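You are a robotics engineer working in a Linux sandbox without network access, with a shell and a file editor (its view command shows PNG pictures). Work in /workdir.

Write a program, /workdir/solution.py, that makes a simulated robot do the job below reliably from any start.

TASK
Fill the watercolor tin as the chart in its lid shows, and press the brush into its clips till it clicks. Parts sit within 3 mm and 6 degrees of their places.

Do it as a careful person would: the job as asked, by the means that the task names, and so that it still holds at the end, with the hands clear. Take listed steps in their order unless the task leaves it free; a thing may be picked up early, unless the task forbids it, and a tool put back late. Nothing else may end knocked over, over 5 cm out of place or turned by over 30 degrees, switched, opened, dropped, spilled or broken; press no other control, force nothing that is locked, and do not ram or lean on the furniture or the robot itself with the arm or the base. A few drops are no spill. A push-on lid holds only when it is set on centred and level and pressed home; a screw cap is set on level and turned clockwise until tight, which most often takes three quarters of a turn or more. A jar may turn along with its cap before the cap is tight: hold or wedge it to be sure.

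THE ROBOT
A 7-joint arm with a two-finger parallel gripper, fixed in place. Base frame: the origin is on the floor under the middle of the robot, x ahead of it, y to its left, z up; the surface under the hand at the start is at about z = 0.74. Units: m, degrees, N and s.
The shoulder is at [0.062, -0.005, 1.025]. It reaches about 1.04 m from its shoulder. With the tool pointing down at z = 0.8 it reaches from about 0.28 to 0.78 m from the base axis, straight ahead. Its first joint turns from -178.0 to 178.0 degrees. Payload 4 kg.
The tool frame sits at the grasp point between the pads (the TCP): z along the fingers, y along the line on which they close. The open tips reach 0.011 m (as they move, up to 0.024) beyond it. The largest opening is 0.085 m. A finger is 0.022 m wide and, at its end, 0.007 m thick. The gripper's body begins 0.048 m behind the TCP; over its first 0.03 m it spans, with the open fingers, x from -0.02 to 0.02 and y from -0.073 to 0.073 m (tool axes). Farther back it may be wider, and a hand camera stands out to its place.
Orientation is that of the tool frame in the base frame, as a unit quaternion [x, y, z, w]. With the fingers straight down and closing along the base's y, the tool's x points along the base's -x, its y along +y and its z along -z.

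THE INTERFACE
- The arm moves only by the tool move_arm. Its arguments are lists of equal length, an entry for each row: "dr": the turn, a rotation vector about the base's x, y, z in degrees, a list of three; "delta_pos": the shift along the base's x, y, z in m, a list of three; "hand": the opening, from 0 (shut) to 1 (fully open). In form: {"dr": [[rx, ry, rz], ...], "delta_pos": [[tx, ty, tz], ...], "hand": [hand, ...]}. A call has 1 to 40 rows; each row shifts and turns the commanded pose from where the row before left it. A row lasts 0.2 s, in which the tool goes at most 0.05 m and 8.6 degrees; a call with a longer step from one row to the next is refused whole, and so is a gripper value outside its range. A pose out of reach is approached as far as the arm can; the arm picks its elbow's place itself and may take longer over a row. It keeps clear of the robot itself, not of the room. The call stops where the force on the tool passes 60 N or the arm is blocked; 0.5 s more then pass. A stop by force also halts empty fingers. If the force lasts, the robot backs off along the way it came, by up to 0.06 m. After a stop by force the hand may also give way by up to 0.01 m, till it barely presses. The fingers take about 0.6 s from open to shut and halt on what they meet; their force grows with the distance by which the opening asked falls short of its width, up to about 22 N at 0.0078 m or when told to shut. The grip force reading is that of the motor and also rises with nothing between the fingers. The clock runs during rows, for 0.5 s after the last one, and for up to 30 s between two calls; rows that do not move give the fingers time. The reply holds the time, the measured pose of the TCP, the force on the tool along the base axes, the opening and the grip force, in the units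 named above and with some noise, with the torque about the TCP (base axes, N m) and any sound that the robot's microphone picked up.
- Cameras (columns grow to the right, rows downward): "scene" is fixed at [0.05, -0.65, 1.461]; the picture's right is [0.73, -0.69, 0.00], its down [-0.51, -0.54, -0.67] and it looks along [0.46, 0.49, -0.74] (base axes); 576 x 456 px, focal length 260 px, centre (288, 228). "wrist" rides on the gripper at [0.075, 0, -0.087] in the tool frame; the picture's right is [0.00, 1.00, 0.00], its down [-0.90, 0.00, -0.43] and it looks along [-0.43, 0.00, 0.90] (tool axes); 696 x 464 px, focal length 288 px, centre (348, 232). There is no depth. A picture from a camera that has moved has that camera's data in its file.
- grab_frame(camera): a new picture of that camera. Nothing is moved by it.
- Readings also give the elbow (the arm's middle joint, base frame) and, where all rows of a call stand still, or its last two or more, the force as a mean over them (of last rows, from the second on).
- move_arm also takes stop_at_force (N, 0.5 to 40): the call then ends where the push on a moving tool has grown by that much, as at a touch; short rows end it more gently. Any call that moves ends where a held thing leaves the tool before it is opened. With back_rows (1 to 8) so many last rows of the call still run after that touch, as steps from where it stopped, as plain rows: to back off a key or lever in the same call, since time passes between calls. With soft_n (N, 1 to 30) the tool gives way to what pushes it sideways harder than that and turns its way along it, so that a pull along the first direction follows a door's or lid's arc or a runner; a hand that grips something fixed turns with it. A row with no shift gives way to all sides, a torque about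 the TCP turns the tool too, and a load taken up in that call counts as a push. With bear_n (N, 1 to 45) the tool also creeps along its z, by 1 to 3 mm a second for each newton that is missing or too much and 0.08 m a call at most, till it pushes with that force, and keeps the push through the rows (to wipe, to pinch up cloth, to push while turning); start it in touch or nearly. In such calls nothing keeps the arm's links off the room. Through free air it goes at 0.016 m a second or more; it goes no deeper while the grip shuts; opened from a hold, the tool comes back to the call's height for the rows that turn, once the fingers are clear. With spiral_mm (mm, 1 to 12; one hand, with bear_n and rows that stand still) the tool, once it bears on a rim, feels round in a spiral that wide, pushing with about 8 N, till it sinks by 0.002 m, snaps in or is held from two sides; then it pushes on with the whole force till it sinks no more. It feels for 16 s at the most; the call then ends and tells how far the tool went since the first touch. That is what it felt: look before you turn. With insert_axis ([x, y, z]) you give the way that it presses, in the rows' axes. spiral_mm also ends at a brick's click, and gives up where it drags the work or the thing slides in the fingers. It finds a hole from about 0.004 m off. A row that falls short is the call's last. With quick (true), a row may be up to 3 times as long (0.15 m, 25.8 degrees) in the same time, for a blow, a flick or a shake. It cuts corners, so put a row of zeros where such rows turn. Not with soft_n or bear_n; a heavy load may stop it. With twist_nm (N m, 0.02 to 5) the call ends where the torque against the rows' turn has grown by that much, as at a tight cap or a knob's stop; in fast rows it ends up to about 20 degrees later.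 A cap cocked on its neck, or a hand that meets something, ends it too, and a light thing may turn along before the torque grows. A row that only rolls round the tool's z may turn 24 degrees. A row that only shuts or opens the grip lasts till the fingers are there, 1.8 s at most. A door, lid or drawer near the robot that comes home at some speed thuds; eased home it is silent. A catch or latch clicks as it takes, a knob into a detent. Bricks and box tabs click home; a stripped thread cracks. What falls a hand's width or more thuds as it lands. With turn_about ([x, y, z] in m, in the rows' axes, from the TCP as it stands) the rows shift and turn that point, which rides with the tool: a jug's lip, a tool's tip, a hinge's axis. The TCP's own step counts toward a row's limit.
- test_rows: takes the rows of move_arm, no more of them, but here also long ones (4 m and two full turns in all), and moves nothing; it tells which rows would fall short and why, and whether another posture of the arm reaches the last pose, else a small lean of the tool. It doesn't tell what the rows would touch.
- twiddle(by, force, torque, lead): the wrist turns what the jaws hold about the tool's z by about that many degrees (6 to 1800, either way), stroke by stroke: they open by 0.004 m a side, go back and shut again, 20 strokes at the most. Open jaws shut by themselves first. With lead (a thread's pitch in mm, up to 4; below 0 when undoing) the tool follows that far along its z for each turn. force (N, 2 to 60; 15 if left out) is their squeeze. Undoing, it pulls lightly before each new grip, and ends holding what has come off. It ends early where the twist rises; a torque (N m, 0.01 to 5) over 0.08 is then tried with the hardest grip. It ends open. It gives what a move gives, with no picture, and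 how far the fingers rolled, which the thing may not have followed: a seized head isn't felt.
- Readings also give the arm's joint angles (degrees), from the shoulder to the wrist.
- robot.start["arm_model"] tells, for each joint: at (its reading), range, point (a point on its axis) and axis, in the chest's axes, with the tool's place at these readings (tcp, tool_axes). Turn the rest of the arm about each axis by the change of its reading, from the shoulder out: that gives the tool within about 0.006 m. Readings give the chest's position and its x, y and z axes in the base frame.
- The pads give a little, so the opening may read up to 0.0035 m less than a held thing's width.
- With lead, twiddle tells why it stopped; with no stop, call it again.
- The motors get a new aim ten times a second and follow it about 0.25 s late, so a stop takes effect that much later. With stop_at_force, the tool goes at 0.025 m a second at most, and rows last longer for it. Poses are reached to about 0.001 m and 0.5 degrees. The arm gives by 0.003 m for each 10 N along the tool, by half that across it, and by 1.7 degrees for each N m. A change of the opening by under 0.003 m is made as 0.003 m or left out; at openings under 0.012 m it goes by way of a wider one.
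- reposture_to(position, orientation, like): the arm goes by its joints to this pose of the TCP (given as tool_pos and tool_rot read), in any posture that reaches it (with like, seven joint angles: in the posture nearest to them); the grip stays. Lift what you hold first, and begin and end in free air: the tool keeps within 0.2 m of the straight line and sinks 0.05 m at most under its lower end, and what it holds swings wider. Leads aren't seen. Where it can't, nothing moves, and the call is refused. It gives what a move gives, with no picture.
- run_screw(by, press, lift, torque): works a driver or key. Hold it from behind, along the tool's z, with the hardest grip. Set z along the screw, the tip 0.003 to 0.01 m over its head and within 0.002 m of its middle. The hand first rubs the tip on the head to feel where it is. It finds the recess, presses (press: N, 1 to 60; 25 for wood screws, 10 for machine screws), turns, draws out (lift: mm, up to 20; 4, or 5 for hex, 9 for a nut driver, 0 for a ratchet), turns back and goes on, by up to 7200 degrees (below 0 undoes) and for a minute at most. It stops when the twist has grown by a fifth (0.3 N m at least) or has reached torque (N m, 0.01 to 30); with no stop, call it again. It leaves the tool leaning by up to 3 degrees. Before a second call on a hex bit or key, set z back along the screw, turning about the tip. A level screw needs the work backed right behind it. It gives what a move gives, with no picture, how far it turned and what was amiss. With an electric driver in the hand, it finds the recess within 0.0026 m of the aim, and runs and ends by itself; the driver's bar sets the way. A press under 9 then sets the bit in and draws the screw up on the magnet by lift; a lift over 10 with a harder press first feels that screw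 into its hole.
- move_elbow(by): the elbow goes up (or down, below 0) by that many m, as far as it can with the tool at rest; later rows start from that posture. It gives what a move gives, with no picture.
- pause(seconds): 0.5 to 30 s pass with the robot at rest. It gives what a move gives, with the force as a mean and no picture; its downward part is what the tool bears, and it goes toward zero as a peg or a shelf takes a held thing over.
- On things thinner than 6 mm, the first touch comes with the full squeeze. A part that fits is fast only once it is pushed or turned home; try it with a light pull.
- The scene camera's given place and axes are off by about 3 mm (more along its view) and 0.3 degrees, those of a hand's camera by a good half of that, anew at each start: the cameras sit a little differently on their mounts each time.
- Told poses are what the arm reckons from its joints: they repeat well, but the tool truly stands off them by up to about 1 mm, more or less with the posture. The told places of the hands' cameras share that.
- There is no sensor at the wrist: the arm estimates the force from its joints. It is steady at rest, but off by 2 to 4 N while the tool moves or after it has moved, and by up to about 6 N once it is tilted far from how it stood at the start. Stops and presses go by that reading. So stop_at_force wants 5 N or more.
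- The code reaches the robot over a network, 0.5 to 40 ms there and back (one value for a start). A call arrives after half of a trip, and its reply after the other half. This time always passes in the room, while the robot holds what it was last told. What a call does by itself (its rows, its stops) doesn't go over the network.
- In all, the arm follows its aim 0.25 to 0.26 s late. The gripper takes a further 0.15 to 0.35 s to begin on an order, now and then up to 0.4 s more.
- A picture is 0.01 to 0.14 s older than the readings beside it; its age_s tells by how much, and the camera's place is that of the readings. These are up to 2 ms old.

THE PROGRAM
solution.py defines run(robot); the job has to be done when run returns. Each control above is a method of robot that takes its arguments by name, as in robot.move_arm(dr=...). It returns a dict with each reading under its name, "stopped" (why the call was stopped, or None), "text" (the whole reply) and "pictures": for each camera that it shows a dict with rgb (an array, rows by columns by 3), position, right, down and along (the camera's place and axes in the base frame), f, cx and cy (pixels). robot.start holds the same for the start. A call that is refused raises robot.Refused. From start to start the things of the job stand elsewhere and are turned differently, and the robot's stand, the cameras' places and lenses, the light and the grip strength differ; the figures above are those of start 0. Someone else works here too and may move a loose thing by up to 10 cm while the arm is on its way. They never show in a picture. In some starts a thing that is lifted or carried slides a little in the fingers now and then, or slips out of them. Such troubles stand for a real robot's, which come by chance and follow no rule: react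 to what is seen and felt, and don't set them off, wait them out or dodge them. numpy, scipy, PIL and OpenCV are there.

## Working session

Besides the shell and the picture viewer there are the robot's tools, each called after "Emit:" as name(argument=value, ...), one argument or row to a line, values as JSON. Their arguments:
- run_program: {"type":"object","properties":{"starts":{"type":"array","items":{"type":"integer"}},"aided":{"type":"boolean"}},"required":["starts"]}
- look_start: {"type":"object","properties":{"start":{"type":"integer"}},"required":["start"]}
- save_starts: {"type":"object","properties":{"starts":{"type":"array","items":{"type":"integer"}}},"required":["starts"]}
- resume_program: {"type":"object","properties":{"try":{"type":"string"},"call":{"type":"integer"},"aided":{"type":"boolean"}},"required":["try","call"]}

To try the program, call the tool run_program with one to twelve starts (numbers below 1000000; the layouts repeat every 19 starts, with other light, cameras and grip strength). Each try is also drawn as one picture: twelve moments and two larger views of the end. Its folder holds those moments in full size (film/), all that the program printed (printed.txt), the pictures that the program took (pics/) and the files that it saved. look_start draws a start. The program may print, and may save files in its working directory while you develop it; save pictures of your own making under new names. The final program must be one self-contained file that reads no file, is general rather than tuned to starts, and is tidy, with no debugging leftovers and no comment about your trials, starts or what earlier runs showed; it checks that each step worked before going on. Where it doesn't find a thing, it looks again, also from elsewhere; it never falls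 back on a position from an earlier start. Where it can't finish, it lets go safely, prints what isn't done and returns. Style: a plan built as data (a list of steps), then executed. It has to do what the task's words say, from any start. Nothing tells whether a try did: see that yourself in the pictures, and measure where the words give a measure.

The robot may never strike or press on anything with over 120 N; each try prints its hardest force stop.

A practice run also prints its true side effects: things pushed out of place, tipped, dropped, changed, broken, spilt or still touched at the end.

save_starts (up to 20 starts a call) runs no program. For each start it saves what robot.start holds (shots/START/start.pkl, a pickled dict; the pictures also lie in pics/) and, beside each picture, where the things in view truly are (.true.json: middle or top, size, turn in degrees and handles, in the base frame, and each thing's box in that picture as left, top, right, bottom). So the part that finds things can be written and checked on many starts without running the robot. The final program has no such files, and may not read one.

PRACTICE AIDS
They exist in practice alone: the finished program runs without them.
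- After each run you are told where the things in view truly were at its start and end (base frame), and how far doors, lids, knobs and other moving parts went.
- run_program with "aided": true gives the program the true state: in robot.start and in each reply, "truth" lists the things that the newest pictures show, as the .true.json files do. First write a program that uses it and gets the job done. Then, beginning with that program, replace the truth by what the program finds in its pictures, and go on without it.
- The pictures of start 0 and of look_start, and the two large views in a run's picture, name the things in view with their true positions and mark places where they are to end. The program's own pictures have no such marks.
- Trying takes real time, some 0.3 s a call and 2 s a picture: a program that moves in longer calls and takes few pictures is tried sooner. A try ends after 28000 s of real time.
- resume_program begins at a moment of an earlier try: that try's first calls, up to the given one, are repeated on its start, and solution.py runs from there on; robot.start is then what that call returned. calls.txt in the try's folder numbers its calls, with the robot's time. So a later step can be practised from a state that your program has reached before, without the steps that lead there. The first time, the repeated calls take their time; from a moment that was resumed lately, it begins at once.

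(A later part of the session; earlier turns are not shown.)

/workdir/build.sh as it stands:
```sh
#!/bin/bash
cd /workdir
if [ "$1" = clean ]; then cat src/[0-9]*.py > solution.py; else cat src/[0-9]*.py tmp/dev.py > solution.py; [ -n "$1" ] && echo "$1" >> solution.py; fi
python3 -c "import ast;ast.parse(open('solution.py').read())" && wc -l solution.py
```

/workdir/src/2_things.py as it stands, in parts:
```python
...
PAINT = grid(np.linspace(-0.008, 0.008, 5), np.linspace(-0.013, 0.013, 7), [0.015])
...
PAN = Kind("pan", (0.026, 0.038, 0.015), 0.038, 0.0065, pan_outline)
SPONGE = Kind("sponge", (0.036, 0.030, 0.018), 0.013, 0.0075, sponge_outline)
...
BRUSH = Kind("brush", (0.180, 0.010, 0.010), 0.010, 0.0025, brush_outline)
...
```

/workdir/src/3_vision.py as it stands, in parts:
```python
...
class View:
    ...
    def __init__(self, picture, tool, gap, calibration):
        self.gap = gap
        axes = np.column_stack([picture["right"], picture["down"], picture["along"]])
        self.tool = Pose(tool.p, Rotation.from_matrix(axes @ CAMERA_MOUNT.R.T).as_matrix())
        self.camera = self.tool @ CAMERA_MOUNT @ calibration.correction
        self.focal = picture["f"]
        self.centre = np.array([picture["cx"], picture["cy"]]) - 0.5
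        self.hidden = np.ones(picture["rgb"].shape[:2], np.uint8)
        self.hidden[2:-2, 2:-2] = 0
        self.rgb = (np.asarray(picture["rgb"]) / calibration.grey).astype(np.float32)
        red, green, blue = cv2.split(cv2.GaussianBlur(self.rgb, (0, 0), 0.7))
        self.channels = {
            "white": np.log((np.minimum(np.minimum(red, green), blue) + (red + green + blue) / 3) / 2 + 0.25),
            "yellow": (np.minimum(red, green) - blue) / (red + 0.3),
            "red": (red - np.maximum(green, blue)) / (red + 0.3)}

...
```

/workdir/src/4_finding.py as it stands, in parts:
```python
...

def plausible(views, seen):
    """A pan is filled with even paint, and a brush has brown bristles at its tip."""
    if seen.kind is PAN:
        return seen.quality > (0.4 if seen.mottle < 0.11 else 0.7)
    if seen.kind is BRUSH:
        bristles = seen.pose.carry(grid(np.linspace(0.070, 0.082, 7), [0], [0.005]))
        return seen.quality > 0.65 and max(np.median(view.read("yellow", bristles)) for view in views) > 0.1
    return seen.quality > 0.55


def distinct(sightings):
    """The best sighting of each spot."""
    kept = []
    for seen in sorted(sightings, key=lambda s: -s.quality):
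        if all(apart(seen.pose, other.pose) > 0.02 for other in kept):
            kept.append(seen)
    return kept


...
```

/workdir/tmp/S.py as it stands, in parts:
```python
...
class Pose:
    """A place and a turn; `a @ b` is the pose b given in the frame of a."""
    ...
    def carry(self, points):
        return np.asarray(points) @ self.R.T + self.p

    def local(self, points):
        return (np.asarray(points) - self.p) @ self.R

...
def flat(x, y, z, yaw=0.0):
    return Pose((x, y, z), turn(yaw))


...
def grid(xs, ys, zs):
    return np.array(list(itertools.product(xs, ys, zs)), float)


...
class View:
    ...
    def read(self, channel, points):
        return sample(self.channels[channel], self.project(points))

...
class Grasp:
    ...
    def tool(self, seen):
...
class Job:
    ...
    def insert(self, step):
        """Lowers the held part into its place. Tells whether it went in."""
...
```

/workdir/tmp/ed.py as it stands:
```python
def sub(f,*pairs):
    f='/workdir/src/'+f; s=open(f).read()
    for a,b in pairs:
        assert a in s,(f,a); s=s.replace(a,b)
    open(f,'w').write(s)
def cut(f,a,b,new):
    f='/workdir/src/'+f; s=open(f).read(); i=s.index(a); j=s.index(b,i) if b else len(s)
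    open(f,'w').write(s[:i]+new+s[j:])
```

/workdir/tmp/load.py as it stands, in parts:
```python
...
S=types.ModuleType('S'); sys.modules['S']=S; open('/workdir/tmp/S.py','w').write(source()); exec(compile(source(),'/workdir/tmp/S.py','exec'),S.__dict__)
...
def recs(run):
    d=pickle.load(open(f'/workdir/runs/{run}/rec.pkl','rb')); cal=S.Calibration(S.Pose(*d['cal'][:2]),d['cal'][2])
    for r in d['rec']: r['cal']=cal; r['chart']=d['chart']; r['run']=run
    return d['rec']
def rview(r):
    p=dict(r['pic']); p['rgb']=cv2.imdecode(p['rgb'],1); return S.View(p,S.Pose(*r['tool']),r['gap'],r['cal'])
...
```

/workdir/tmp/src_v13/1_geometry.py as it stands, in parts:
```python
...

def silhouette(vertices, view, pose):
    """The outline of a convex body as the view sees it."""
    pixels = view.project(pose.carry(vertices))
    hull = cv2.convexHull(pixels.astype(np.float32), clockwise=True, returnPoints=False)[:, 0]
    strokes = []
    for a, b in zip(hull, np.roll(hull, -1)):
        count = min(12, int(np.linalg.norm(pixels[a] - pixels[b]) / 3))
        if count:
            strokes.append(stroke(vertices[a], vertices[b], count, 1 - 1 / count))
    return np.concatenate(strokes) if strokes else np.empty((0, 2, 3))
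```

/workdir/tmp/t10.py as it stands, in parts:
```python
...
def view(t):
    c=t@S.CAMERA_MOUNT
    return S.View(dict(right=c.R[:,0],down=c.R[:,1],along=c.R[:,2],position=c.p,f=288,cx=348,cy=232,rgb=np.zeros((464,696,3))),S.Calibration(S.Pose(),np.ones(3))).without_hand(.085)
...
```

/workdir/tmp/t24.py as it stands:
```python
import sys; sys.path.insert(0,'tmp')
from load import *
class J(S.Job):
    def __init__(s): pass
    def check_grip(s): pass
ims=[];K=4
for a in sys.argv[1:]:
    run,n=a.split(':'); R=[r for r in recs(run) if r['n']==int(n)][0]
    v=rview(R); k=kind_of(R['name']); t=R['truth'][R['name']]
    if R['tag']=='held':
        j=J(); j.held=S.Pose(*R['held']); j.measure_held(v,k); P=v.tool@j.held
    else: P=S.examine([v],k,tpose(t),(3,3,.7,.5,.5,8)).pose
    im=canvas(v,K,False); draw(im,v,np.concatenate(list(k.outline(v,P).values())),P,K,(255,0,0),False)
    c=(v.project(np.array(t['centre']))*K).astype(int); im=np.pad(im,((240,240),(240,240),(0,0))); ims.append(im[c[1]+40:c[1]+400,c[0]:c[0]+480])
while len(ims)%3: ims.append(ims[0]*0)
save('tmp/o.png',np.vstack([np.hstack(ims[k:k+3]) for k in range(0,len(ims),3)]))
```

Emit:
run_program(
  starts=[32,38,26,33,30],
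  aided=true,
)

```text
start 32: the program ran to its end; ended at 33 s after 28 calls; force stops 0; side effects: none; picture: runs/019_start32/film.png
truly, at the start (base frame, m): watercolor tin middle [0.613, 0.101, 0.75], turned -83.0 degrees; teal watercolor pan middle [0.393, 0.201, 0.747], turned 178.0 degrees; red watercolor pan middle [0.445, 0.433, 0.747], turned 76.0 degrees; black watercolor pan middle [0.649, 0.387, 0.747], turned -52.0 degrees; yellow watercolor pan middle [0.412, 0.372, 0.747], turned 105.0 degrees; pink watercolor pan middle [0.574, 0.423, 0.747], turned 101.0 degrees; brown watercolor pan middle [0.689, 0.328, 0.747], turned 5.0 degrees; green watercolor pan middle [0.394, -0.156, 0.747], turned 58.0 degrees; white watercolor pan middle [0.646, -0.331, 0.747], turned 5.0 degrees; purple watercolor pan middle [0.44, 0.002, 0.747], turned 54.0 degrees; orange watercolor pan middle [0.529, -0.337, 0.747], turned -178.0 degrees; grey watercolor pan middle [0.681, -0.112, 0.747], turned -73.0 degrees; blue watercolor pan middle [0.813, -0.076, 0.747], turned 78.0 degrees; small mixing cup middle [0.732, -0.389, 0.749], turned -167.0 degrees; yellow lifting sponge middle [0.644, 0.462, 0.749], turned -41.0 degrees; watercolor brush middle [0.607, -0.19, 0.754], turned -107.0 degrees
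truly, at the end (base frame, m): watercolor tin middle [0.613, 0.101, 0.75], turned -83.0 degrees; teal watercolor pan middle [0.393, 0.201, 0.747], turned 178.0 degrees; red watercolor pan middle [0.445, 0.433, 0.747], turned 76.0 degrees; yellow watercolor pan middle [0.412, 0.372, 0.747], turned 105.0 degrees; green watercolor pan middle [0.394, -0.156, 0.747], turned 58.0 degrees; white watercolor pan middle [0.646, -0.331, 0.747], turned 5.0 degrees; purple watercolor pan middle [0.44, 0.002, 0.747], turned 54.0 degrees; orange watercolor pan middle [0.529, -0.337, 0.747], turned -178.0 degrees; small mixing cup middle [0.732, -0.389, 0.749], turned -167.0 degrees
EXC edges, pose, reach))
                       ~~~~~~~~~~~^^^^^^^^^^^^^^^^^^^^^^^^^^^^^^^^^^^
  File "solution.py", line 413, in match_edges
    profile = np.mean([sample(view.channels[channel], probes + k * along[:, None], order=3)
                              ~~~~~~~~~~~~~^^^^^^^^^
KeyError: 'gold'

start 38: the program ran to its end; ended at 32 s after 28 calls; force stops 0; side effects: none; picture: runs/019_start38/film.png
truly, at the start (base frame, m): watercolor tin middle [0.585, -0.035, 0.75], turned -88.0 degrees; teal watercolor pan middle [0.414, -0.097, 0.747], turned 72.0 degrees; red watercolor pan middle [0.579, 0.171, 0.747], turned 151.0 degrees; black watercolor pan middle [0.638, 0.24, 0.747], turned -134.0 degrees; yellow watercolor pan middle [0.451, 0.11, 0.747], turned -16.0 degrees; pink watercolor pan middle [0.671, 0.422, 0.747], turned -110.0 degrees; brown watercolor pan middle [0.718, 0.172, 0.747], turned -120.0 degrees; green watercolor pan middle [0.556, -0.454, 0.747], turned 20.0 degrees; white watercolor pan middle [0.535, -0.26, 0.747], turned 19.0 degrees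; purple watercolor pan middle [0.454, -0.395, 0.747], turned -76.0 degrees; orange watercolor pan middle [0.827, -0.228, 0.747], turned -141.0 degrees; grey watercolor pan middle [0.656, -0.228, 0.747], turned -32.0 degrees; blue watercolor pan middle [0.586, -0.356, 0.747], turned 36.0 degrees; small mixing cup middle [0.388, -0.366, 0.749], turned -96.0 degrees; yellow lifting sponge middle [0.542, 0.238, 0.749], turned 97.0 degrees; watercolor brush middle [0.715, -0.376, 0.754], turned -77.0 degrees
truly, at the end (base frame, m): watercolor tin middle [0.585, -0.035, 0.75], turned -88.0 degrees; red watercolor pan middle [0.579, 0.171, 0.747], turned 151.0 degrees; black watercolor pan middle [0.638, 0.24, 0.747], turned -134.0 degrees; yellow watercolor pan middle [0.451, 0.11, 0.747], turned -16.0 degrees; pink watercolor pan middle [0.671, 0.422, 0.747], turned -110.0 degrees; brown watercolor pan middle [0.718, 0.172, 0.747], turned -120.0 degrees; green watercolor pan middle [0.556, -0.454, 0.747], turned 20.0 degrees; purple watercolor pan middle [0.454, -0.395, 0.747], turned -76.0 degrees; orange watercolor pan middle [0.827, -0.228, 0.747], turned -141.0 degrees; grey watercolor pan middle [0.656, -0.228, 0.747], turned -32.0 degrees; blue watercolor pan middle [0.586, -0.356, 0.747], turned 36.0 degrees; small mixing cup middle [0.388, -0.366, 0.749], turned -96.0 degrees; yellow lifting sponge middle [0.542, 0.238, 0.749], turned 97.0 degrees; watercolor brush middle [0.715, -0.376, 0.754], turned -77.0 degrees; brush rest middle [0.716, -0.376, 0.747], turned -77.0 degrees
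EXC edges, pose, reach))
                       ~~~~~~~~~~~^^^^^^^^^^^^^^^^^^^^^^^^^^^^^^^^^^^
  File "solution.py", line 413, in match_edges
    profile = np.mean([sample(view.channels[channel], probes + k * along[:, None], order=3)
                              ~~~~~~~~~~~~~^^^^^^^^^
KeyError: 'gold'

start 26: the program ran to its end; ended at 32 s after 28 calls; force stops 0; side effects: none; picture: runs/019_start26/film.png
truly, at the start (base frame, m): watercolor tin middle [0.587, 0.114, 0.75], turned -172.0 degrees; teal watercolor pan middle [0.596, 0.255, 0.747], turned 106.0 degrees; red watercolor pan middle [0.428, 0.262, 0.747], turned -36.0 degrees; black watercolor pan middle [0.64, 0.411, 0.747], turned 148.0 degrees; yellow watercolor pan middle [0.817, 0.174, 0.747], turned 106.0 degrees; pink watercolor pan middle [0.689, 0.264, 0.747], turned -38.0 degrees; brown watercolor pan middle [0.558, 0.354, 0.747], turned -30.0 degrees; green watercolor pan middle [0.528, -0.243, 0.747], turned 13.0 degrees; white watercolor pan middle [0.91, -0.207, 0.747], turned 4.0 degrees; purple watercolor pan middle [0.61, -0.278, 0.747], turned 88.0 degrees; orange watercolor pan middle [0.625, -0.167, 0.747], turned 85.0 degrees; grey watercolor pan middle [0.78, -0.355, 0.747], turned -137.0 degrees; blue watercolor pan middle [0.612, -0.229, 0.747], turned -84.0 degrees; small mixing cup middle [0.818, -0.027, 0.749], turned -60.0 degrees; yellow lifting sponge middle [0.641, 0.329, 0.749], turned 130.0 degrees; watercolor brush middle [0.755, -0.2, 0.754], turned -76.0 degrees
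truly, at the end (base frame, m): watercolor tin middle [0.587, 0.114, 0.75], turned -172.0 degrees; teal watercolor pan middle [0.596, 0.255, 0.747], turned 106.0 degrees; red watercolor pan middle [0.428, 0.262, 0.747], turned -36.0 degrees; black watercolor pan middle [0.64, 0.411, 0.747], turned 148.0 degrees; yellow watercolor pan middle [0.817, 0.174, 0.747], turned 106.0 degrees; pink watercolor pan middle [0.689, 0.264, 0.747], turned -38.0 degrees; brown watercolor pan middle [0.558, 0.354, 0.747], turned -30.0 degrees; green watercolor pan middle [0.528, -0.243, 0.747], turned 13.0 degrees; purple watercolor pan middle [0.61, -0.278, 0.747], turned 88.0 degrees; orange watercolor pan middle [0.625, -0.167, 0.747], turned 85.0 degrees; grey watercolor pan middle [0.78, -0.355, 0.747], turned -137.0 degrees; blue watercolor pan middle [0.612, -0.229, 0.747], turned -84.0 degrees; small mixing cup middle [0.818, -0.027, 0.749], turned -60.0 degrees; yellow lifting sponge middle [0.641, 0.329, 0.749], turned 130.0 degrees; watercolor brush middle [0.755, -0.2, 0.754], turned -76.0 degrees; brush rest middle [0.755, -0.2, 0.747], turned -76.0 degrees
EXC edges, pose, reach))
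                       ~~~~~~~~~~~^^^^^^^^^^^^^^^^^^^^^^^^^^^^^^^^^^^
  File "solution.py", line 413, in match_edges
    profile = np.mean([sample(view.channels[channel], probes + k * along[:, None], order=3)
                              ~~~~~~~~~~~~~^^^^^^^^^
KeyError: 'gold'

start 33: the program ran to its end; ended at 33 s after 28 calls; force stops 0; side effects: none; picture: runs/019_start33/film.png
truly, at the start (base frame, m): watercolor tin middle [0.585, 0.2, 0.75], turned -90.0 degrees; teal watercolor pan middle [0.694, 0.462, 0.747], turned 176.0 degrees; red watercolor pan middle [0.571, 0.598, 0.747], turned 49.0 degrees; black watercolor pan middle [0.531, 0.477, 0.747], turned 30.0 degrees; yellow watercolor pan middle [0.713, 0.557, 0.747], turned 145.0 degrees; pink watercolor pan middle [0.479, 0.345, 0.747], turned 4.0 degrees; brown watercolor pan middle [0.419, 0.331, 0.747], turned 146.0 degrees; green watercolor pan middle [0.469, 0.097, 0.747], turned 30.0 degrees; white watercolor pan middle [0.566, -0.225, 0.747], turned -27.0 degrees; purple watercolor pan middle [0.49, -0.006, 0.747], turned -112.0 degrees; orange watercolor pan middle [0.747, -0.016, 0.747], turned 99.0 degrees; grey watercolor pan middle [0.597, -0.146, 0.747], turned 12.0 degrees; blue watercolor pan middle [0.438, -0.096, 0.747], turned 143.0 degrees; small mixing cup middle [0.512, -0.097, 0.749], turned 14.0 degrees; yellow lifting sponge middle [0.659, 0.638, 0.749], turned -98.0 degrees; watercolor brush middle [0.724, -0.15, 0.754], turned -96.0 degrees
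truly, at the end (base frame, m): watercolor tin middle [0.585, 0.2, 0.75], turned -90.0 degrees; black watercolor pan middle [0.531, 0.477, 0.747], turned 30.0 degrees; pink watercolor pan middle [0.479, 0.345, 0.747], turned 4.0 degrees; brown watercolor pan middle [0.419, 0.331, 0.747], turned 146.0 degrees; green watercolor pan middle [0.469, 0.097, 0.747], turned 30.0 degrees; white watercolor pan middle [0.566, -0.225, 0.747], turned -27.0 degrees; purple watercolor pan middle [0.49, -0.006, 0.747], turned -112.0 degrees; blue watercolor pan middle [0.438, -0.096, 0.747], turned 143.0 degrees; small mixing cup middle [0.512, -0.097, 0.749], turned 14.0 degrees; watercolor brush middle [0.724, -0.15, 0.754], turned -96.0 degrees; clip block middle [0.65, -0.73, 0.747], turned -90.0 degrees
EXC edges, pose, reach))
                       ~~~~~~~~~~~^^^^^^^^^^^^^^^^^^^^^^^^^^^^^^^^^^^
  File "solution.py", line 413, in match_edges
    profile = np.mean([sample(view.channels[channel], probes + k * along[:, None], order=3)
                              ~~~~~~~~~~~~~^^^^^^^^^
KeyError: 'gold'

start 30: the program ran to its end; ended at 32 s after 28 calls; force stops 0; side effects: none; picture: runs/019_start30/film.png
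truly, at the start (base frame, m): watercolor tin middle [0.464, 0.049, 0.75], turned -9.0 degrees; teal watercolor pan middle [0.432, 0.4, 0.747], turned 29.0 degrees; red watercolor pan middle [0.662, -0.023, 0.747], turned 32.0 degrees; black watercolor pan middle [0.525, 0.523, 0.747], turned -97.0 degrees; yellow watercolor pan middle [0.53, 0.36, 0.747], turned -57.0 degrees; pink watercolor pan middle [0.69, 0.543, 0.747], turned 49.0 degrees; brown watercolor pan middle [0.66, 0.413, 0.747], turned 58.0 degrees; green watercolor pan middle [0.515, -0.132, 0.747], turned 93.0 degrees; white watercolor pan middle [0.726, 0.139, 0.747], turned -144.0 degrees; purple watercolor pan middle [0.609, -0.159, 0.747], turned -17.0 degrees; orange watercolor pan middle [0.655, -0.341, 0.747], turned 58.0 degrees; grey watercolor pan middle [0.555, -0.219, 0.747], turned -10.0 degrees; blue watercolor pan middle [0.48, -0.496, 0.747], turned 76.0 degrees; small mixing cup middle [0.769, -0.386, 0.749], turned -73.0 degrees; yellow lifting sponge middle [0.395, 0.334, 0.749], turned 131.0 degrees; watercolor brush middle [0.688, -0.208, 0.754], turned -102.0 degrees
truly, at the end (base frame, m): watercolor tin middle [0.464, 0.049, 0.75], turned -9.0 degrees; teal watercolor pan middle [0.432, 0.4, 0.747], turned 29.0 degrees; green watercolor pan middle [0.515, -0.132, 0.747], turned 93.0 degrees; orange watercolor pan middle [0.655, -0.341, 0.747], turned 58.0 degrees; grey watercolor pan middle [0.555, -0.219, 0.747], turned -10.0 degrees; blue watercolor pan middle [0.48, -0.496, 0.747], turned 76.0 degrees; small mixing cup middle [0.769, -0.386, 0.749], turned -73.0 degrees; yellow lifting sponge middle [0.395, 0.334, 0.749], turned 131.0 degrees; watercolor brush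 middle [0.688, -0.208, 0.754], turned -102.0 degrees; brush rest middle [0.689, -0.208, 0.747], turned -102.0 degrees
EXC edges, pose, reach))
                       ~~~~~~~~~~~^^^^^^^^^^^^^^^^^^^^^^^^^^^^^^^^^^^
  File "solution.py", line 413, in match_edges
    profile = np.mean([sample(view.channels[channel], probes + k * along[:, None], order=3)
                              ~~~~~~~~~~~~~^^^^^^^^^
KeyError: 'gold'
```

```bash
cd /workdir && for d in runs/019*; do echo $d; grep -E "SETBACK|STOP|in_place 2|EXC|Error" $d/log.txt | cut -c1-130; done | grep -v "not sit"; cd tmp; python3 t29.py '019*'
```

```text
runs/019_start26
KeyError: 'gold'
runs/019_start30
KeyError: 'gold'
runs/019_start32
KeyError: 'gold'
runs/019_start33
KeyError: 'gold'
runs/019_start38
KeyError: 'gold'
```

```bash
cd /workdir && rm -rf runs/019_* && python3 - <<'E'
import sys; sys.path.insert(0,'tmp')
from ed import *
cut('1_geometry.py','def silhouette',None,'')
sub('3_vision.py',('''            "yellow": (np.minimum''','''            "gold": np.minimum(red, green) - blue,
            "yellow": (np.minimum'''))
E
tail -n 8 src/1_geometry.py | cat -A | tail -8; head -3 src/2_things.py; cat tmp/t25.py; cd tmp; python3 t25.py '013*' '015*'
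```

```text
    cos, sin, zero = np.cos(angle), np.sin(angle), np.zeros(count)$
    return np.stack([np.c_[x + radius * cos, y + radius * sin, zero + z], np.c_[-sin, cos, zero]], 1)$
$
$
def dark_inside(outline):$
    return outline * np.array([1.0, -1.0])[:, None]$
$
$
# ---------------------------------------------------------------- the hand

FULL_OPENING = 0.085
from load import *
import sys,os
from multiprocessing import Pool
def work(run):
    out=[]; R=recs(run); done={}
    for r in R:
        if r['tag'] not in('approach','search_from','search') or not r['truth'] or 'watercolor tin' not in r['truth'] and 0: continue
        key=(r['name'],r['tag'],tuple(np.round(r['tool'][0],2)))
        if key in done: continue
        done[key]=1
        v=rview(r).without_hand(); tin=S.tin_box(S.Pose(*r['tin']))
        F=S.find_parts(v,lambda p: tin.distance(p)>0 and S.to_polar(S.Pose(p))[0]<1.0)
        used=set()
        for n,t in r['truth'].items():
            k=kind_of(n)
            if not k or t['tilt']>15 or t['centre'][2]>0.756 or tin.distance(np.array(t['centre']))<0: continue
            P=tpose(t) if k is not S.BRUSH else S.flat(*t['centre'][:2],t['centre'][2]-.005,t['yaw'])
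            m=[s for s in F if s.kind is k and np.linalg.norm(s.middle-t['centre'])<0.006]
            used|={id(s) for s in m}
            vis=v.sees(S.Box(P,k.size).corners(0.003)).all()
            if not vis: continue
            tg=n==r['name']; F0=S.turn(v.tool.yaw)
            if m: out.append((run,r['n'],n,k.name,tg,1,m[0].quality,m[0].mottle,*((m[0].middle-t['centre'])@F0*1000),S.wrap(m[0].pose.yaw-t['yaw'],180)))
            else:
                s=S.examine([v],k,P,(3,3,.7,.5,.5,8)); g=[x for x in S.GUESSERS[k](v) if S.apart(x,P)<0.01]
                out.append((run,r['n'],n,k.name,tg,0,s.quality,s.mottle,len(g),np.linalg.norm(v.camera.p-P.p),0,0))
        for s in F:
            if id(s) not in used: out.append((run,r['n'],'FALSE',s.kind.name,False,-1,s.quality,s.mottle,*s.middle,min([np.linalg.norm(s.middle-t['centre']) for t in r['truth'].values()])))
    return out
runs=[os.path.basename(r) for a in sys.argv[1:] for r in sorted(glob.glob('/workdir/runs/'+a)) if os.path.exists(r+'/rec.pkl')]
O=sum(Pool(2).map(work,runs),[])
for k in ('pan','sponge','cup','brush'):
    for tg in (True,False):
        for white in ((0,1) if k=='pan' else (0,)):
            A=[o for o in O if o[3]==k and o[4]==tg and o[5]>=0 and o[2].startswith('white')==white]; G=np.array([o[6:] for o in A if o[5]==1])
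            if len(G): print(k,'white'*white,'target'*tg,len(G),'/',len(A),'q pct',np.percentile(G[:,0],[0,10,50]).round(2),'mottle',np.percentile(G[:,1],[90,100]).round(2),'err',G[:,2:].mean(0).round(1),G[:,2:].std(0).round(1))
for o in O:
    if o[5]==0 and o[4] or o[5]<0: print(o[0],o[1],o[2][:12],o[3],np.round(o[6:],3))
pan  target 107 / 107 q pct [0.86 1.   1.  ] mottle [0.1  0.17] err [ 0.3 -0.1  1.3 -0. ] [0.6 0.5 0.3 0.3]
pan white target 11 / 11 q pct [1. 1. 1.] mottle [0.03 0.04] err [-0.  -0.2  0.8  0. ] [0.6 0.6 0.1 0.4]
pan   97 / 118 q pct [0.88 0.98 1.  ] mottle [0.05 0.09] err [ 0.3 -0.1  1.2 -0. ] [0.7 0.8 0.4 0.3]
pan white  2 / 9 q pct [1. 1. 1.] mottle [0.01 0.01] err [-0.1 -1.   0.8 -0.2] [0.3 0.9 0.1 0.2]
sponge  target 42 / 42 q pct [0.7  0.92 1.  ] mottle [0.15 0.19] err [ 0.3 -0.1  0.2  0.2] [0.7 0.5 0.1 0.4]
sponge   13 / 15 q pct [0.95 0.97 1.  ] mottle [0.18 0.21] err [ 0.6 -0.2  0.2  0.2] [0.9 0.7 0.1 0.5]
cup  target 9 / 9 q pct [0.9  0.95 0.99] mottle [0.25 0.25] err [-0.1 -0.   0.1 13.6] [ 0.5  0.4  0.1 54.5]
cup   11 / 11 q pct [0.85 0.89 1.  ] mottle [0.28 0.32] err [-0.  -0.3  0.  -9.1] [ 0.6  1.1  0.1 52.8]
brush  target 8 / 8 q pct [0.9  0.91 0.93] mottle [0.3 0.3] err [-0.3  0.5  0.1  0.2] [0.7 0.5 0.3 0.3]
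brush   4 / 5 q pct [0.83 0.84 0.89] mottle [0.41 0.41] err [-0.5 -0.2  0.1 -0.2] [0.6 1.5 0.2 0.1]
013_start28 16 FALSE brush [ 0.667  0.345  0.726 -0.132  0.754  0.008]
015_start34 52 FALSE sponge [0.613 0.176 0.628 0.414 0.749 0.016]
```

```bash
cd /workdir && python3 - <<'E'
import sys; sys.path.insert(0,'tmp')
from ed import *
cut('4_finding.py','def plausible','def distinct','''def plausible(views, seen):
    """A pan is filled with even paint, the sponge is yellow, and a brush has brown bristles at its tip."""
    def yellow(points):
        return max(np.median(view.read("yellow", seen.pose.carry(points))) for view in views)

    if seen.kind is PAN:
        return seen.quality > (0.4 if seen.mottle < 0.11 else 0.7)
    if seen.kind is SPONGE:
        return seen.quality > 0.6 and yellow(PAINT) > 0.08
    if seen.kind is BRUSH:
        return seen.quality > 0.65 and yellow(grid(np.linspace(0.070, 0.082, 7), [0], [0.005])) > 0.1
    return seen.quality > 0.55


''')
E
cd tmp; python3 t25.py '013*' '015*' | grep -i -E "sponge|FALSE"; cd ..; ./build.sh '_ONLY=[12];_LOOP=4'
```

```text
sponge  target 42 / 42 q pct [0.7  0.92 1.  ] mottle [0.15 0.19] err [ 0.3 -0.1  0.2  0.2] [0.7 0.5 0.1 0.4]
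sponge   13 / 15 q pct [0.95 0.97 1.  ] mottle [0.18 0.21] err [ 0.6 -0.2  0.2  0.2] [0.9 0.7 0.1 0.5]
013_start28 16 FALSE brush [ 0.667  0.345  0.726 -0.132  0.754  0.008]
015_start34 52 FALSE sponge [0.613 0.176 0.628 0.414 0.749 0.016]
1541 solution.py
```

Emit:
run_program(
  starts=[32],
  aided=true,
)

```text
start 32: the program ran to its end; ended at 268 s after 206 calls; force stops 0; side effects: none; picture: runs/020_start32/film.png
truly, at the start (base frame, m): watercolor tin middle [0.613, 0.101, 0.75], turned -83.0 degrees; teal watercolor pan middle [0.393, 0.201, 0.747], turned 178.0 degrees; red watercolor pan middle [0.445, 0.433, 0.747], turned 76.0 degrees; black watercolor pan middle [0.649, 0.387, 0.747], turned -52.0 degrees; yellow watercolor pan middle [0.412, 0.372, 0.747], turned 105.0 degrees; pink watercolor pan middle [0.574, 0.423, 0.747], turned 101.0 degrees; brown watercolor pan middle [0.689, 0.328, 0.747], turned 5.0 degrees; green watercolor pan middle [0.394, -0.156, 0.747], turned 58.0 degrees; white watercolor pan middle [0.646, -0.331, 0.747], turned 5.0 degrees; purple watercolor pan middle [0.44, 0.002, 0.747], turned 54.0 degrees; orange watercolor pan middle [0.529, -0.337, 0.747], turned -178.0 degrees; grey watercolor pan middle [0.681, -0.112, 0.747], turned -73.0 degrees; blue watercolor pan middle [0.813, -0.076, 0.747], turned 78.0 degrees; small mixing cup middle [0.732, -0.389, 0.749], turned -167.0 degrees; yellow lifting sponge middle [0.644, 0.462, 0.749], turned -41.0 degrees; watercolor brush middle [0.607, -0.19, 0.754], turned -107.0 degrees
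truly, at the end (base frame, m): watercolor tin middle [0.613, 0.101, 0.75], turned -83.0 degrees; teal watercolor pan middle [0.393, 0.201, 0.747], turned 178.0 degrees; red watercolor pan middle [0.445, 0.433, 0.747], turned 76.0 degrees; black watercolor pan middle [0.649, 0.387, 0.747], turned -52.0 degrees; yellow watercolor pan middle [0.412, 0.372, 0.747], turned 105.0 degrees; pink watercolor pan middle [0.574, 0.423, 0.747], turned 101.0 degrees; brown watercolor pan middle [0.689, 0.328, 0.747], turned 5.0 degrees; green watercolor pan middle [0.394, -0.156, 0.747], turned 58.0 degrees; white watercolor pan middle [0.646, -0.331, 0.747], turned 5.0 degrees; purple watercolor pan middle [0.44, 0.002, 0.747], turned 54.0 degrees; orange watercolor pan middle [0.529, -0.337, 0.747], turned -178.0 degrees; grey watercolor pan middle [0.681, -0.112, 0.747], turned -73.0 degrees; blue watercolor pan middle [0.813, -0.076, 0.747], turned 78.0 degrees; small mixing cup middle [0.732, -0.389, 0.749], turned -167.0 degrees; yellow lifting sponge middle [0.586, -0.014, 0.754], turned -83.0 degrees; watercolor brush middle [0.607, -0.19, 0.754], turned -107.0 degrees
```

```bash
cd /workdir && for d in runs/020*; do echo $d; grep -E "SETBACK|STOP|in_place 2|EXC|Error" $d/log.txt | cut -c1-130; done | grep -v "not sit"; cd tmp; python3 t29.py '020*'
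```

```text
runs/020_start32
[68 t95 p19]   in_place 2 sponge True [ 0.3 -1.  -0. ] [ 0.9 -2.3 -1.3] q 0.72 mis 0 truth ([0.586, -0.014, 0.754], -83.0, 0) yell
[95 t137 p22]     STOP row 7: F None [0.8, 2.8, -0.2] [0.5877, -0.0192, 0.7831]
[104 t144 p25]   in_place 2 sponge False [ 2.3 -0.3  2.7] [-0.4 -8.  -0.7] q 0.75 mis 0 truth ([0.586, -0.017, 0.758], -83.0, 10) 
[128 t176 p32]     STOP row 6: F None [-0.2, 1.5, 1.3] [0.4721, 0.0827, 0.7738]
[148 t197 p36]   in_place 2 sponge True [-0.  -0.6 -0.3] [ 1.1 -3.2 -1.5] q 0.78 mis 0 truth ([0.586, -0.014, 0.754], -83.0, 0) ye
[194 t256 p47]   in_place 2 sponge True [ 0.1 -0.2 -0.3] [ 1.  -3.7 -1.5] q 0.76 mis 0 truth ([0.586, -0.014, 0.754], -83.0, 0) ye
020_start32 15 gap 0.0255 prior [2.1 0.  2.4] fit [-0.3  0.   5.1] ch [-0.2  0.4  0. ] q 0.25 0.6 tilt true/fit/prior 13 0 0 held [-0.9  0.  22.9] 10
020_start32 17 gap 0.0199 prior [ 0.3 -0.1 -4.5] fit [ 0.1 -0.1  0.3] ch [-0.1 -0.6  0.1] q 0.15 0.68 tilt true/fit/prior 0 1 0 held [-0.1  0.  21.5] 0
020_start32 20 gap 0.0199 prior [-0.6 -0.   0.9] fit [-0.6 -0.3  0.2] ch [-0.   1.  -0.1] q 0.62 0.82 tilt true/fit/prior 1 1 0 held [ 0.1  0.  25. ] 0
020_start32 22 gap 0.0199 prior [ 0.4  0.4 -0.7] fit [-1.2  0.6  1.7] ch [-0.1  0.4  0.1] q 0.42 0.68 tilt true/fit/prior 1 0 0 held [ 0.3  0.  21.9] 1
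020_start32 23 gap 0.0199 prior [-1.3  0.1  1.6] fit [-2.8  0.1  4.5] ch [ 0.1 -1.   0. ] q 0.6 0.75 tilt true/fit/prior 1 1 0 held [-1.3  0.1 24.3] 1
020_start32 32 gap 0.0203 prior [-0.6 -0.3 -0.4] fit [-0.6 -0.3 -0.4] ch [0. 0. 0.] q 0.35 0.12 tilt true/fit/prior 10 0 0 held [ 0.2  0.  21.6] 1
020_start32 34 gap 0.0203 prior [ 0.8  0.5 -0.3] fit [-1.4  0.6  1.6] ch [0.2 0.4 0. ] q 0.42 0.72 tilt true/fit/prior 1 1 0 held [-0.   0.  22.4] 0
020_start32 43 gap 0.0203 prior [-0.1  0.  -1.1] fit [-0.1  0.  -1.1] ch [0. 0. 0.] q 0.5 0.17 tilt true/fit/prior 1 0 0 held [ 0.7  0.  24.8] 0
020_start32 45 gap 0.0199 prior [ 0.6 -0.1 -3.6] fit [ 0.9  0.  -0.4] ch [-0.2 -0.2  0.1] q 0.1 0.6 tilt true/fit/prior 0 0 0 held [ 0.4  0.  21.6] 0
```

```bash
cd /workdir && python3 tmp/t24.py 020_start32:15 020_start32:17 020_start32:22 020_start32:32 020_start32:34 020_start32:45; python3 -c "
import sys; sys.path.insert(0,'tmp')
from load import *
r=[r for r in recs('015_start34') if r['n']==52][0]; print(r['truth'].keys())"
```

```text
dict_keys(['watercolor tin', 'teal watercolor pan', 'red watercolor pan', 'black watercolor pan', 'yellow watercolor pan', 'pink watercolor pan', 'brown watercolor pan', 'green watercolor pan', 'white watercolor pan', 'purple watercolor pan', 'orange watercolor pan', 'grey watercolor pan', 'blue watercolor pan', 'small mixing cup', 'yellow lifting sponge', 'watercolor brush'])
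```

View /workdir/tmp/o.png

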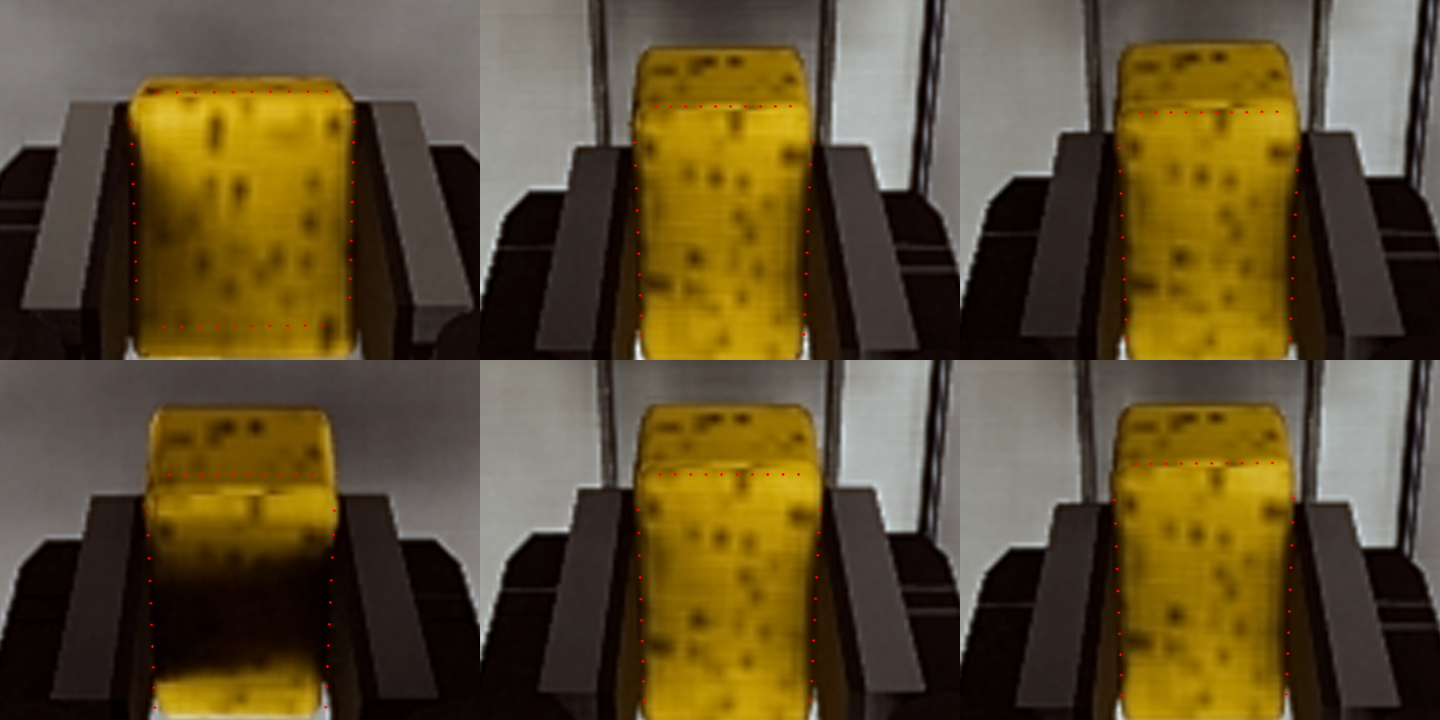

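```bash
cd /workdir/tmp && cat > t32.py <<'E'
from load import *
import sys,os
from scipy.ndimage import gaussian_filter1d
runs=[os.path.basename(r) for a in sys.argv[1:] for r in sorted(glob.glob('/workdir/runs/'+a)) if os.path.exists(r+'/rec.pkl')]
ims=[]
for run in runs:
    R=recs(run)
    for i,r in enumerate(R):
        if r['tag']!='held' or 'sponge' not in r['name'] or R[i-1]['tag']!='approach': continue
        t=r['truth'][r['name']]; v=rview(r); H=v.tool@S.Pose(*r['held'])
        if t['tilt']>2 or v.tool.tilt>3: continue
        F=S.flat(*H.p,v.tool.yaw); along=abs(H.R[:,0]@F.R[:,0])>.7; L=36 if along else 30
        xs=np.arange(-30,40,.1); 
        P=F.carry(S.grid(xs/1000,np.linspace(-.006,.006,13),[.018])).reshape(len(xs),13,3)
        g=v.read('gold',P).mean(1); w=v.read('white',P).mean(1); dg=np.gradient(gaussian_filter1d(g,3)); dw=np.gradient(gaussian_filter1d(w,3))
        def pk(d,a,b): m=(xs>a)&(xs<b); return xs[m][d[m].argmax()]
        back=pk(dg,-L/2-6,-L/2+4); cre=pk(-dw,L/2-4,L/2+5); 
        cam=F.local(v.camera.p); b0=(cam[0]+(L/2000-cam[0])*(cam[2]-.018)/cam[2])*1000
        bot=pk(-dg,b0-4,b0+6)
        T=(F.local(t['centre'])-(0,0,.009))*1000
        print(run,r['n'],L,'gap',r['gap'],'back %.1f crease %.1f bottom %.1f'%(back+L/2,cre-L/2,bot-b0),'len %.1f mid %.1f'%(cre-back,(cre+back)/2),'truth x %.1f z %.1f'%(T[0],T[2]))
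E
python3 t32.py '013*' '015_start3[457]' '020*'
```

```text
013_start23 72 36 gap 0.0241 back 1.3 crease 0.9 bottom -1.2 len 35.6 mid 1.1 truth x -0.4 z -1.0
013_start26 70 36 gap 0.0241 back 2.4 crease 1.2 bottom -1.1 len 34.8 mid 1.8 truth x 0.2 z -0.5
013_start27 66 36 gap 0.0244 back 2.3 crease -1.3 bottom -1.0 len 32.4 mid 0.5 truth x -0.5 z -1.7
013_start28 73 36 gap 0.0245 back 1.2 crease 0.3 bottom -1.6 len 35.1 mid 0.8 truth x -0.7 z -0.0
013_start29 71 36 gap 0.024 back 0.6 crease 0.4 bottom -1.6 len 35.8 mid 0.5 truth x -0.2 z -0.3
013_start31 71 36 gap 0.0244 back 1.4 crease 0.9 bottom -1.2 len 35.5 mid 1.2 truth x 0.2 z -0.3
013_start33 73 36 gap 0.0241 back 2.4 crease 2.6 bottom -0.6 len 36.2 mid 2.5 truth x 1.1 z -0.7
015_start34 20 36 gap 0.0232 back 1.4 crease 0.8 bottom -1.3 len 35.4 mid 1.1 truth x -0.3 z -0.7
015_start34 31 36 gap 0.0236 back 1.2 crease 0.4 bottom -1.6 len 35.2 mid 0.8 truth x -1.0 z -0.9
015_start34 42 36 gap 0.0236 back 1.5 crease 0.9 bottom -1.2 len 35.4 mid 1.2 truth x -1.2 z -0.9
015_start34 53 36 gap 0.0236 back 1.8 crease 1.2 bottom -1.0 len 35.4 mid 1.5 truth x -0.3 z 0.0
015_start35 15 36 gap 0.0241 back 0.5 crease -0.1 bottom -1.7 len 35.4 mid 0.2 truth x 1.0 z 0.0
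015_start35 20 36 gap 0.0233 back 2.2 crease 1.4 bottom -0.4 len 35.2 mid 1.8 truth x 1.6 z -0.2
015_start35 31 36 gap 0.0237 back 2.0 crease 4.9 bottom -1.0 len 38.9 mid 3.5 truth x 1.1 z 0.0
015_start35 42 36 gap 0.0237 back 3.6 crease 2.2 bottom -0.0 len 34.6 mid 2.9 truth x 1.9 z -2.0
015_start35 53 36 gap 0.0237 back 2.0 crease 0.6 bottom -0.9 len 34.6 mid 1.3 truth x 1.0 z -0.7
015_start37 17 36 gap 0.0231 back 1.4 crease 0.2 bottom -1.3 len 34.8 mid 0.8 truth x -0.0 z -0.3
015_start37 22 36 gap 0.0237 back 1.5 crease 0.7 bottom -1.2 len 35.2 mid 1.1 truth x -0.0 z -0.6
015_start37 33 36 gap 0.0237 back 1.0 crease 4.9 bottom -1.2 len 39.9 mid 3.0 truth x 0.8 z 0.9
015_start37 44 36 gap 0.0237 back 0.9 crease 0.0 bottom -1.8 len 35.1 mid 0.5 truth x 0.0 z -0.4
015_start37 55 36 gap 0.0237 back 3.7 crease -0.2 bottom 0.3 len 32.1 mid 1.8 truth x 1.2 z -0.7
020_start32 17 36 gap 0.0199 back 3.9 crease 2.8 bottom 0.2 len 34.9 mid 3.4 truth x -0.4 z -4.5
020_start32 22 36 gap 0.0199 back 1.6 crease 1.1 bottom -1.3 len 35.5 mid 1.4 truth x -0.4 z -0.7
020_start32 34 36 gap 0.0203 back 0.5 crease 0.3 bottom -1.9 len 35.8 mid 0.4 truth x -0.8 z -0.3
020_start32 45 36 gap 0.0199 back 3.7 crease 2.2 bottom -0.1 len 34.5 mid 3.0 truth x -0.6 z -3.6
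```

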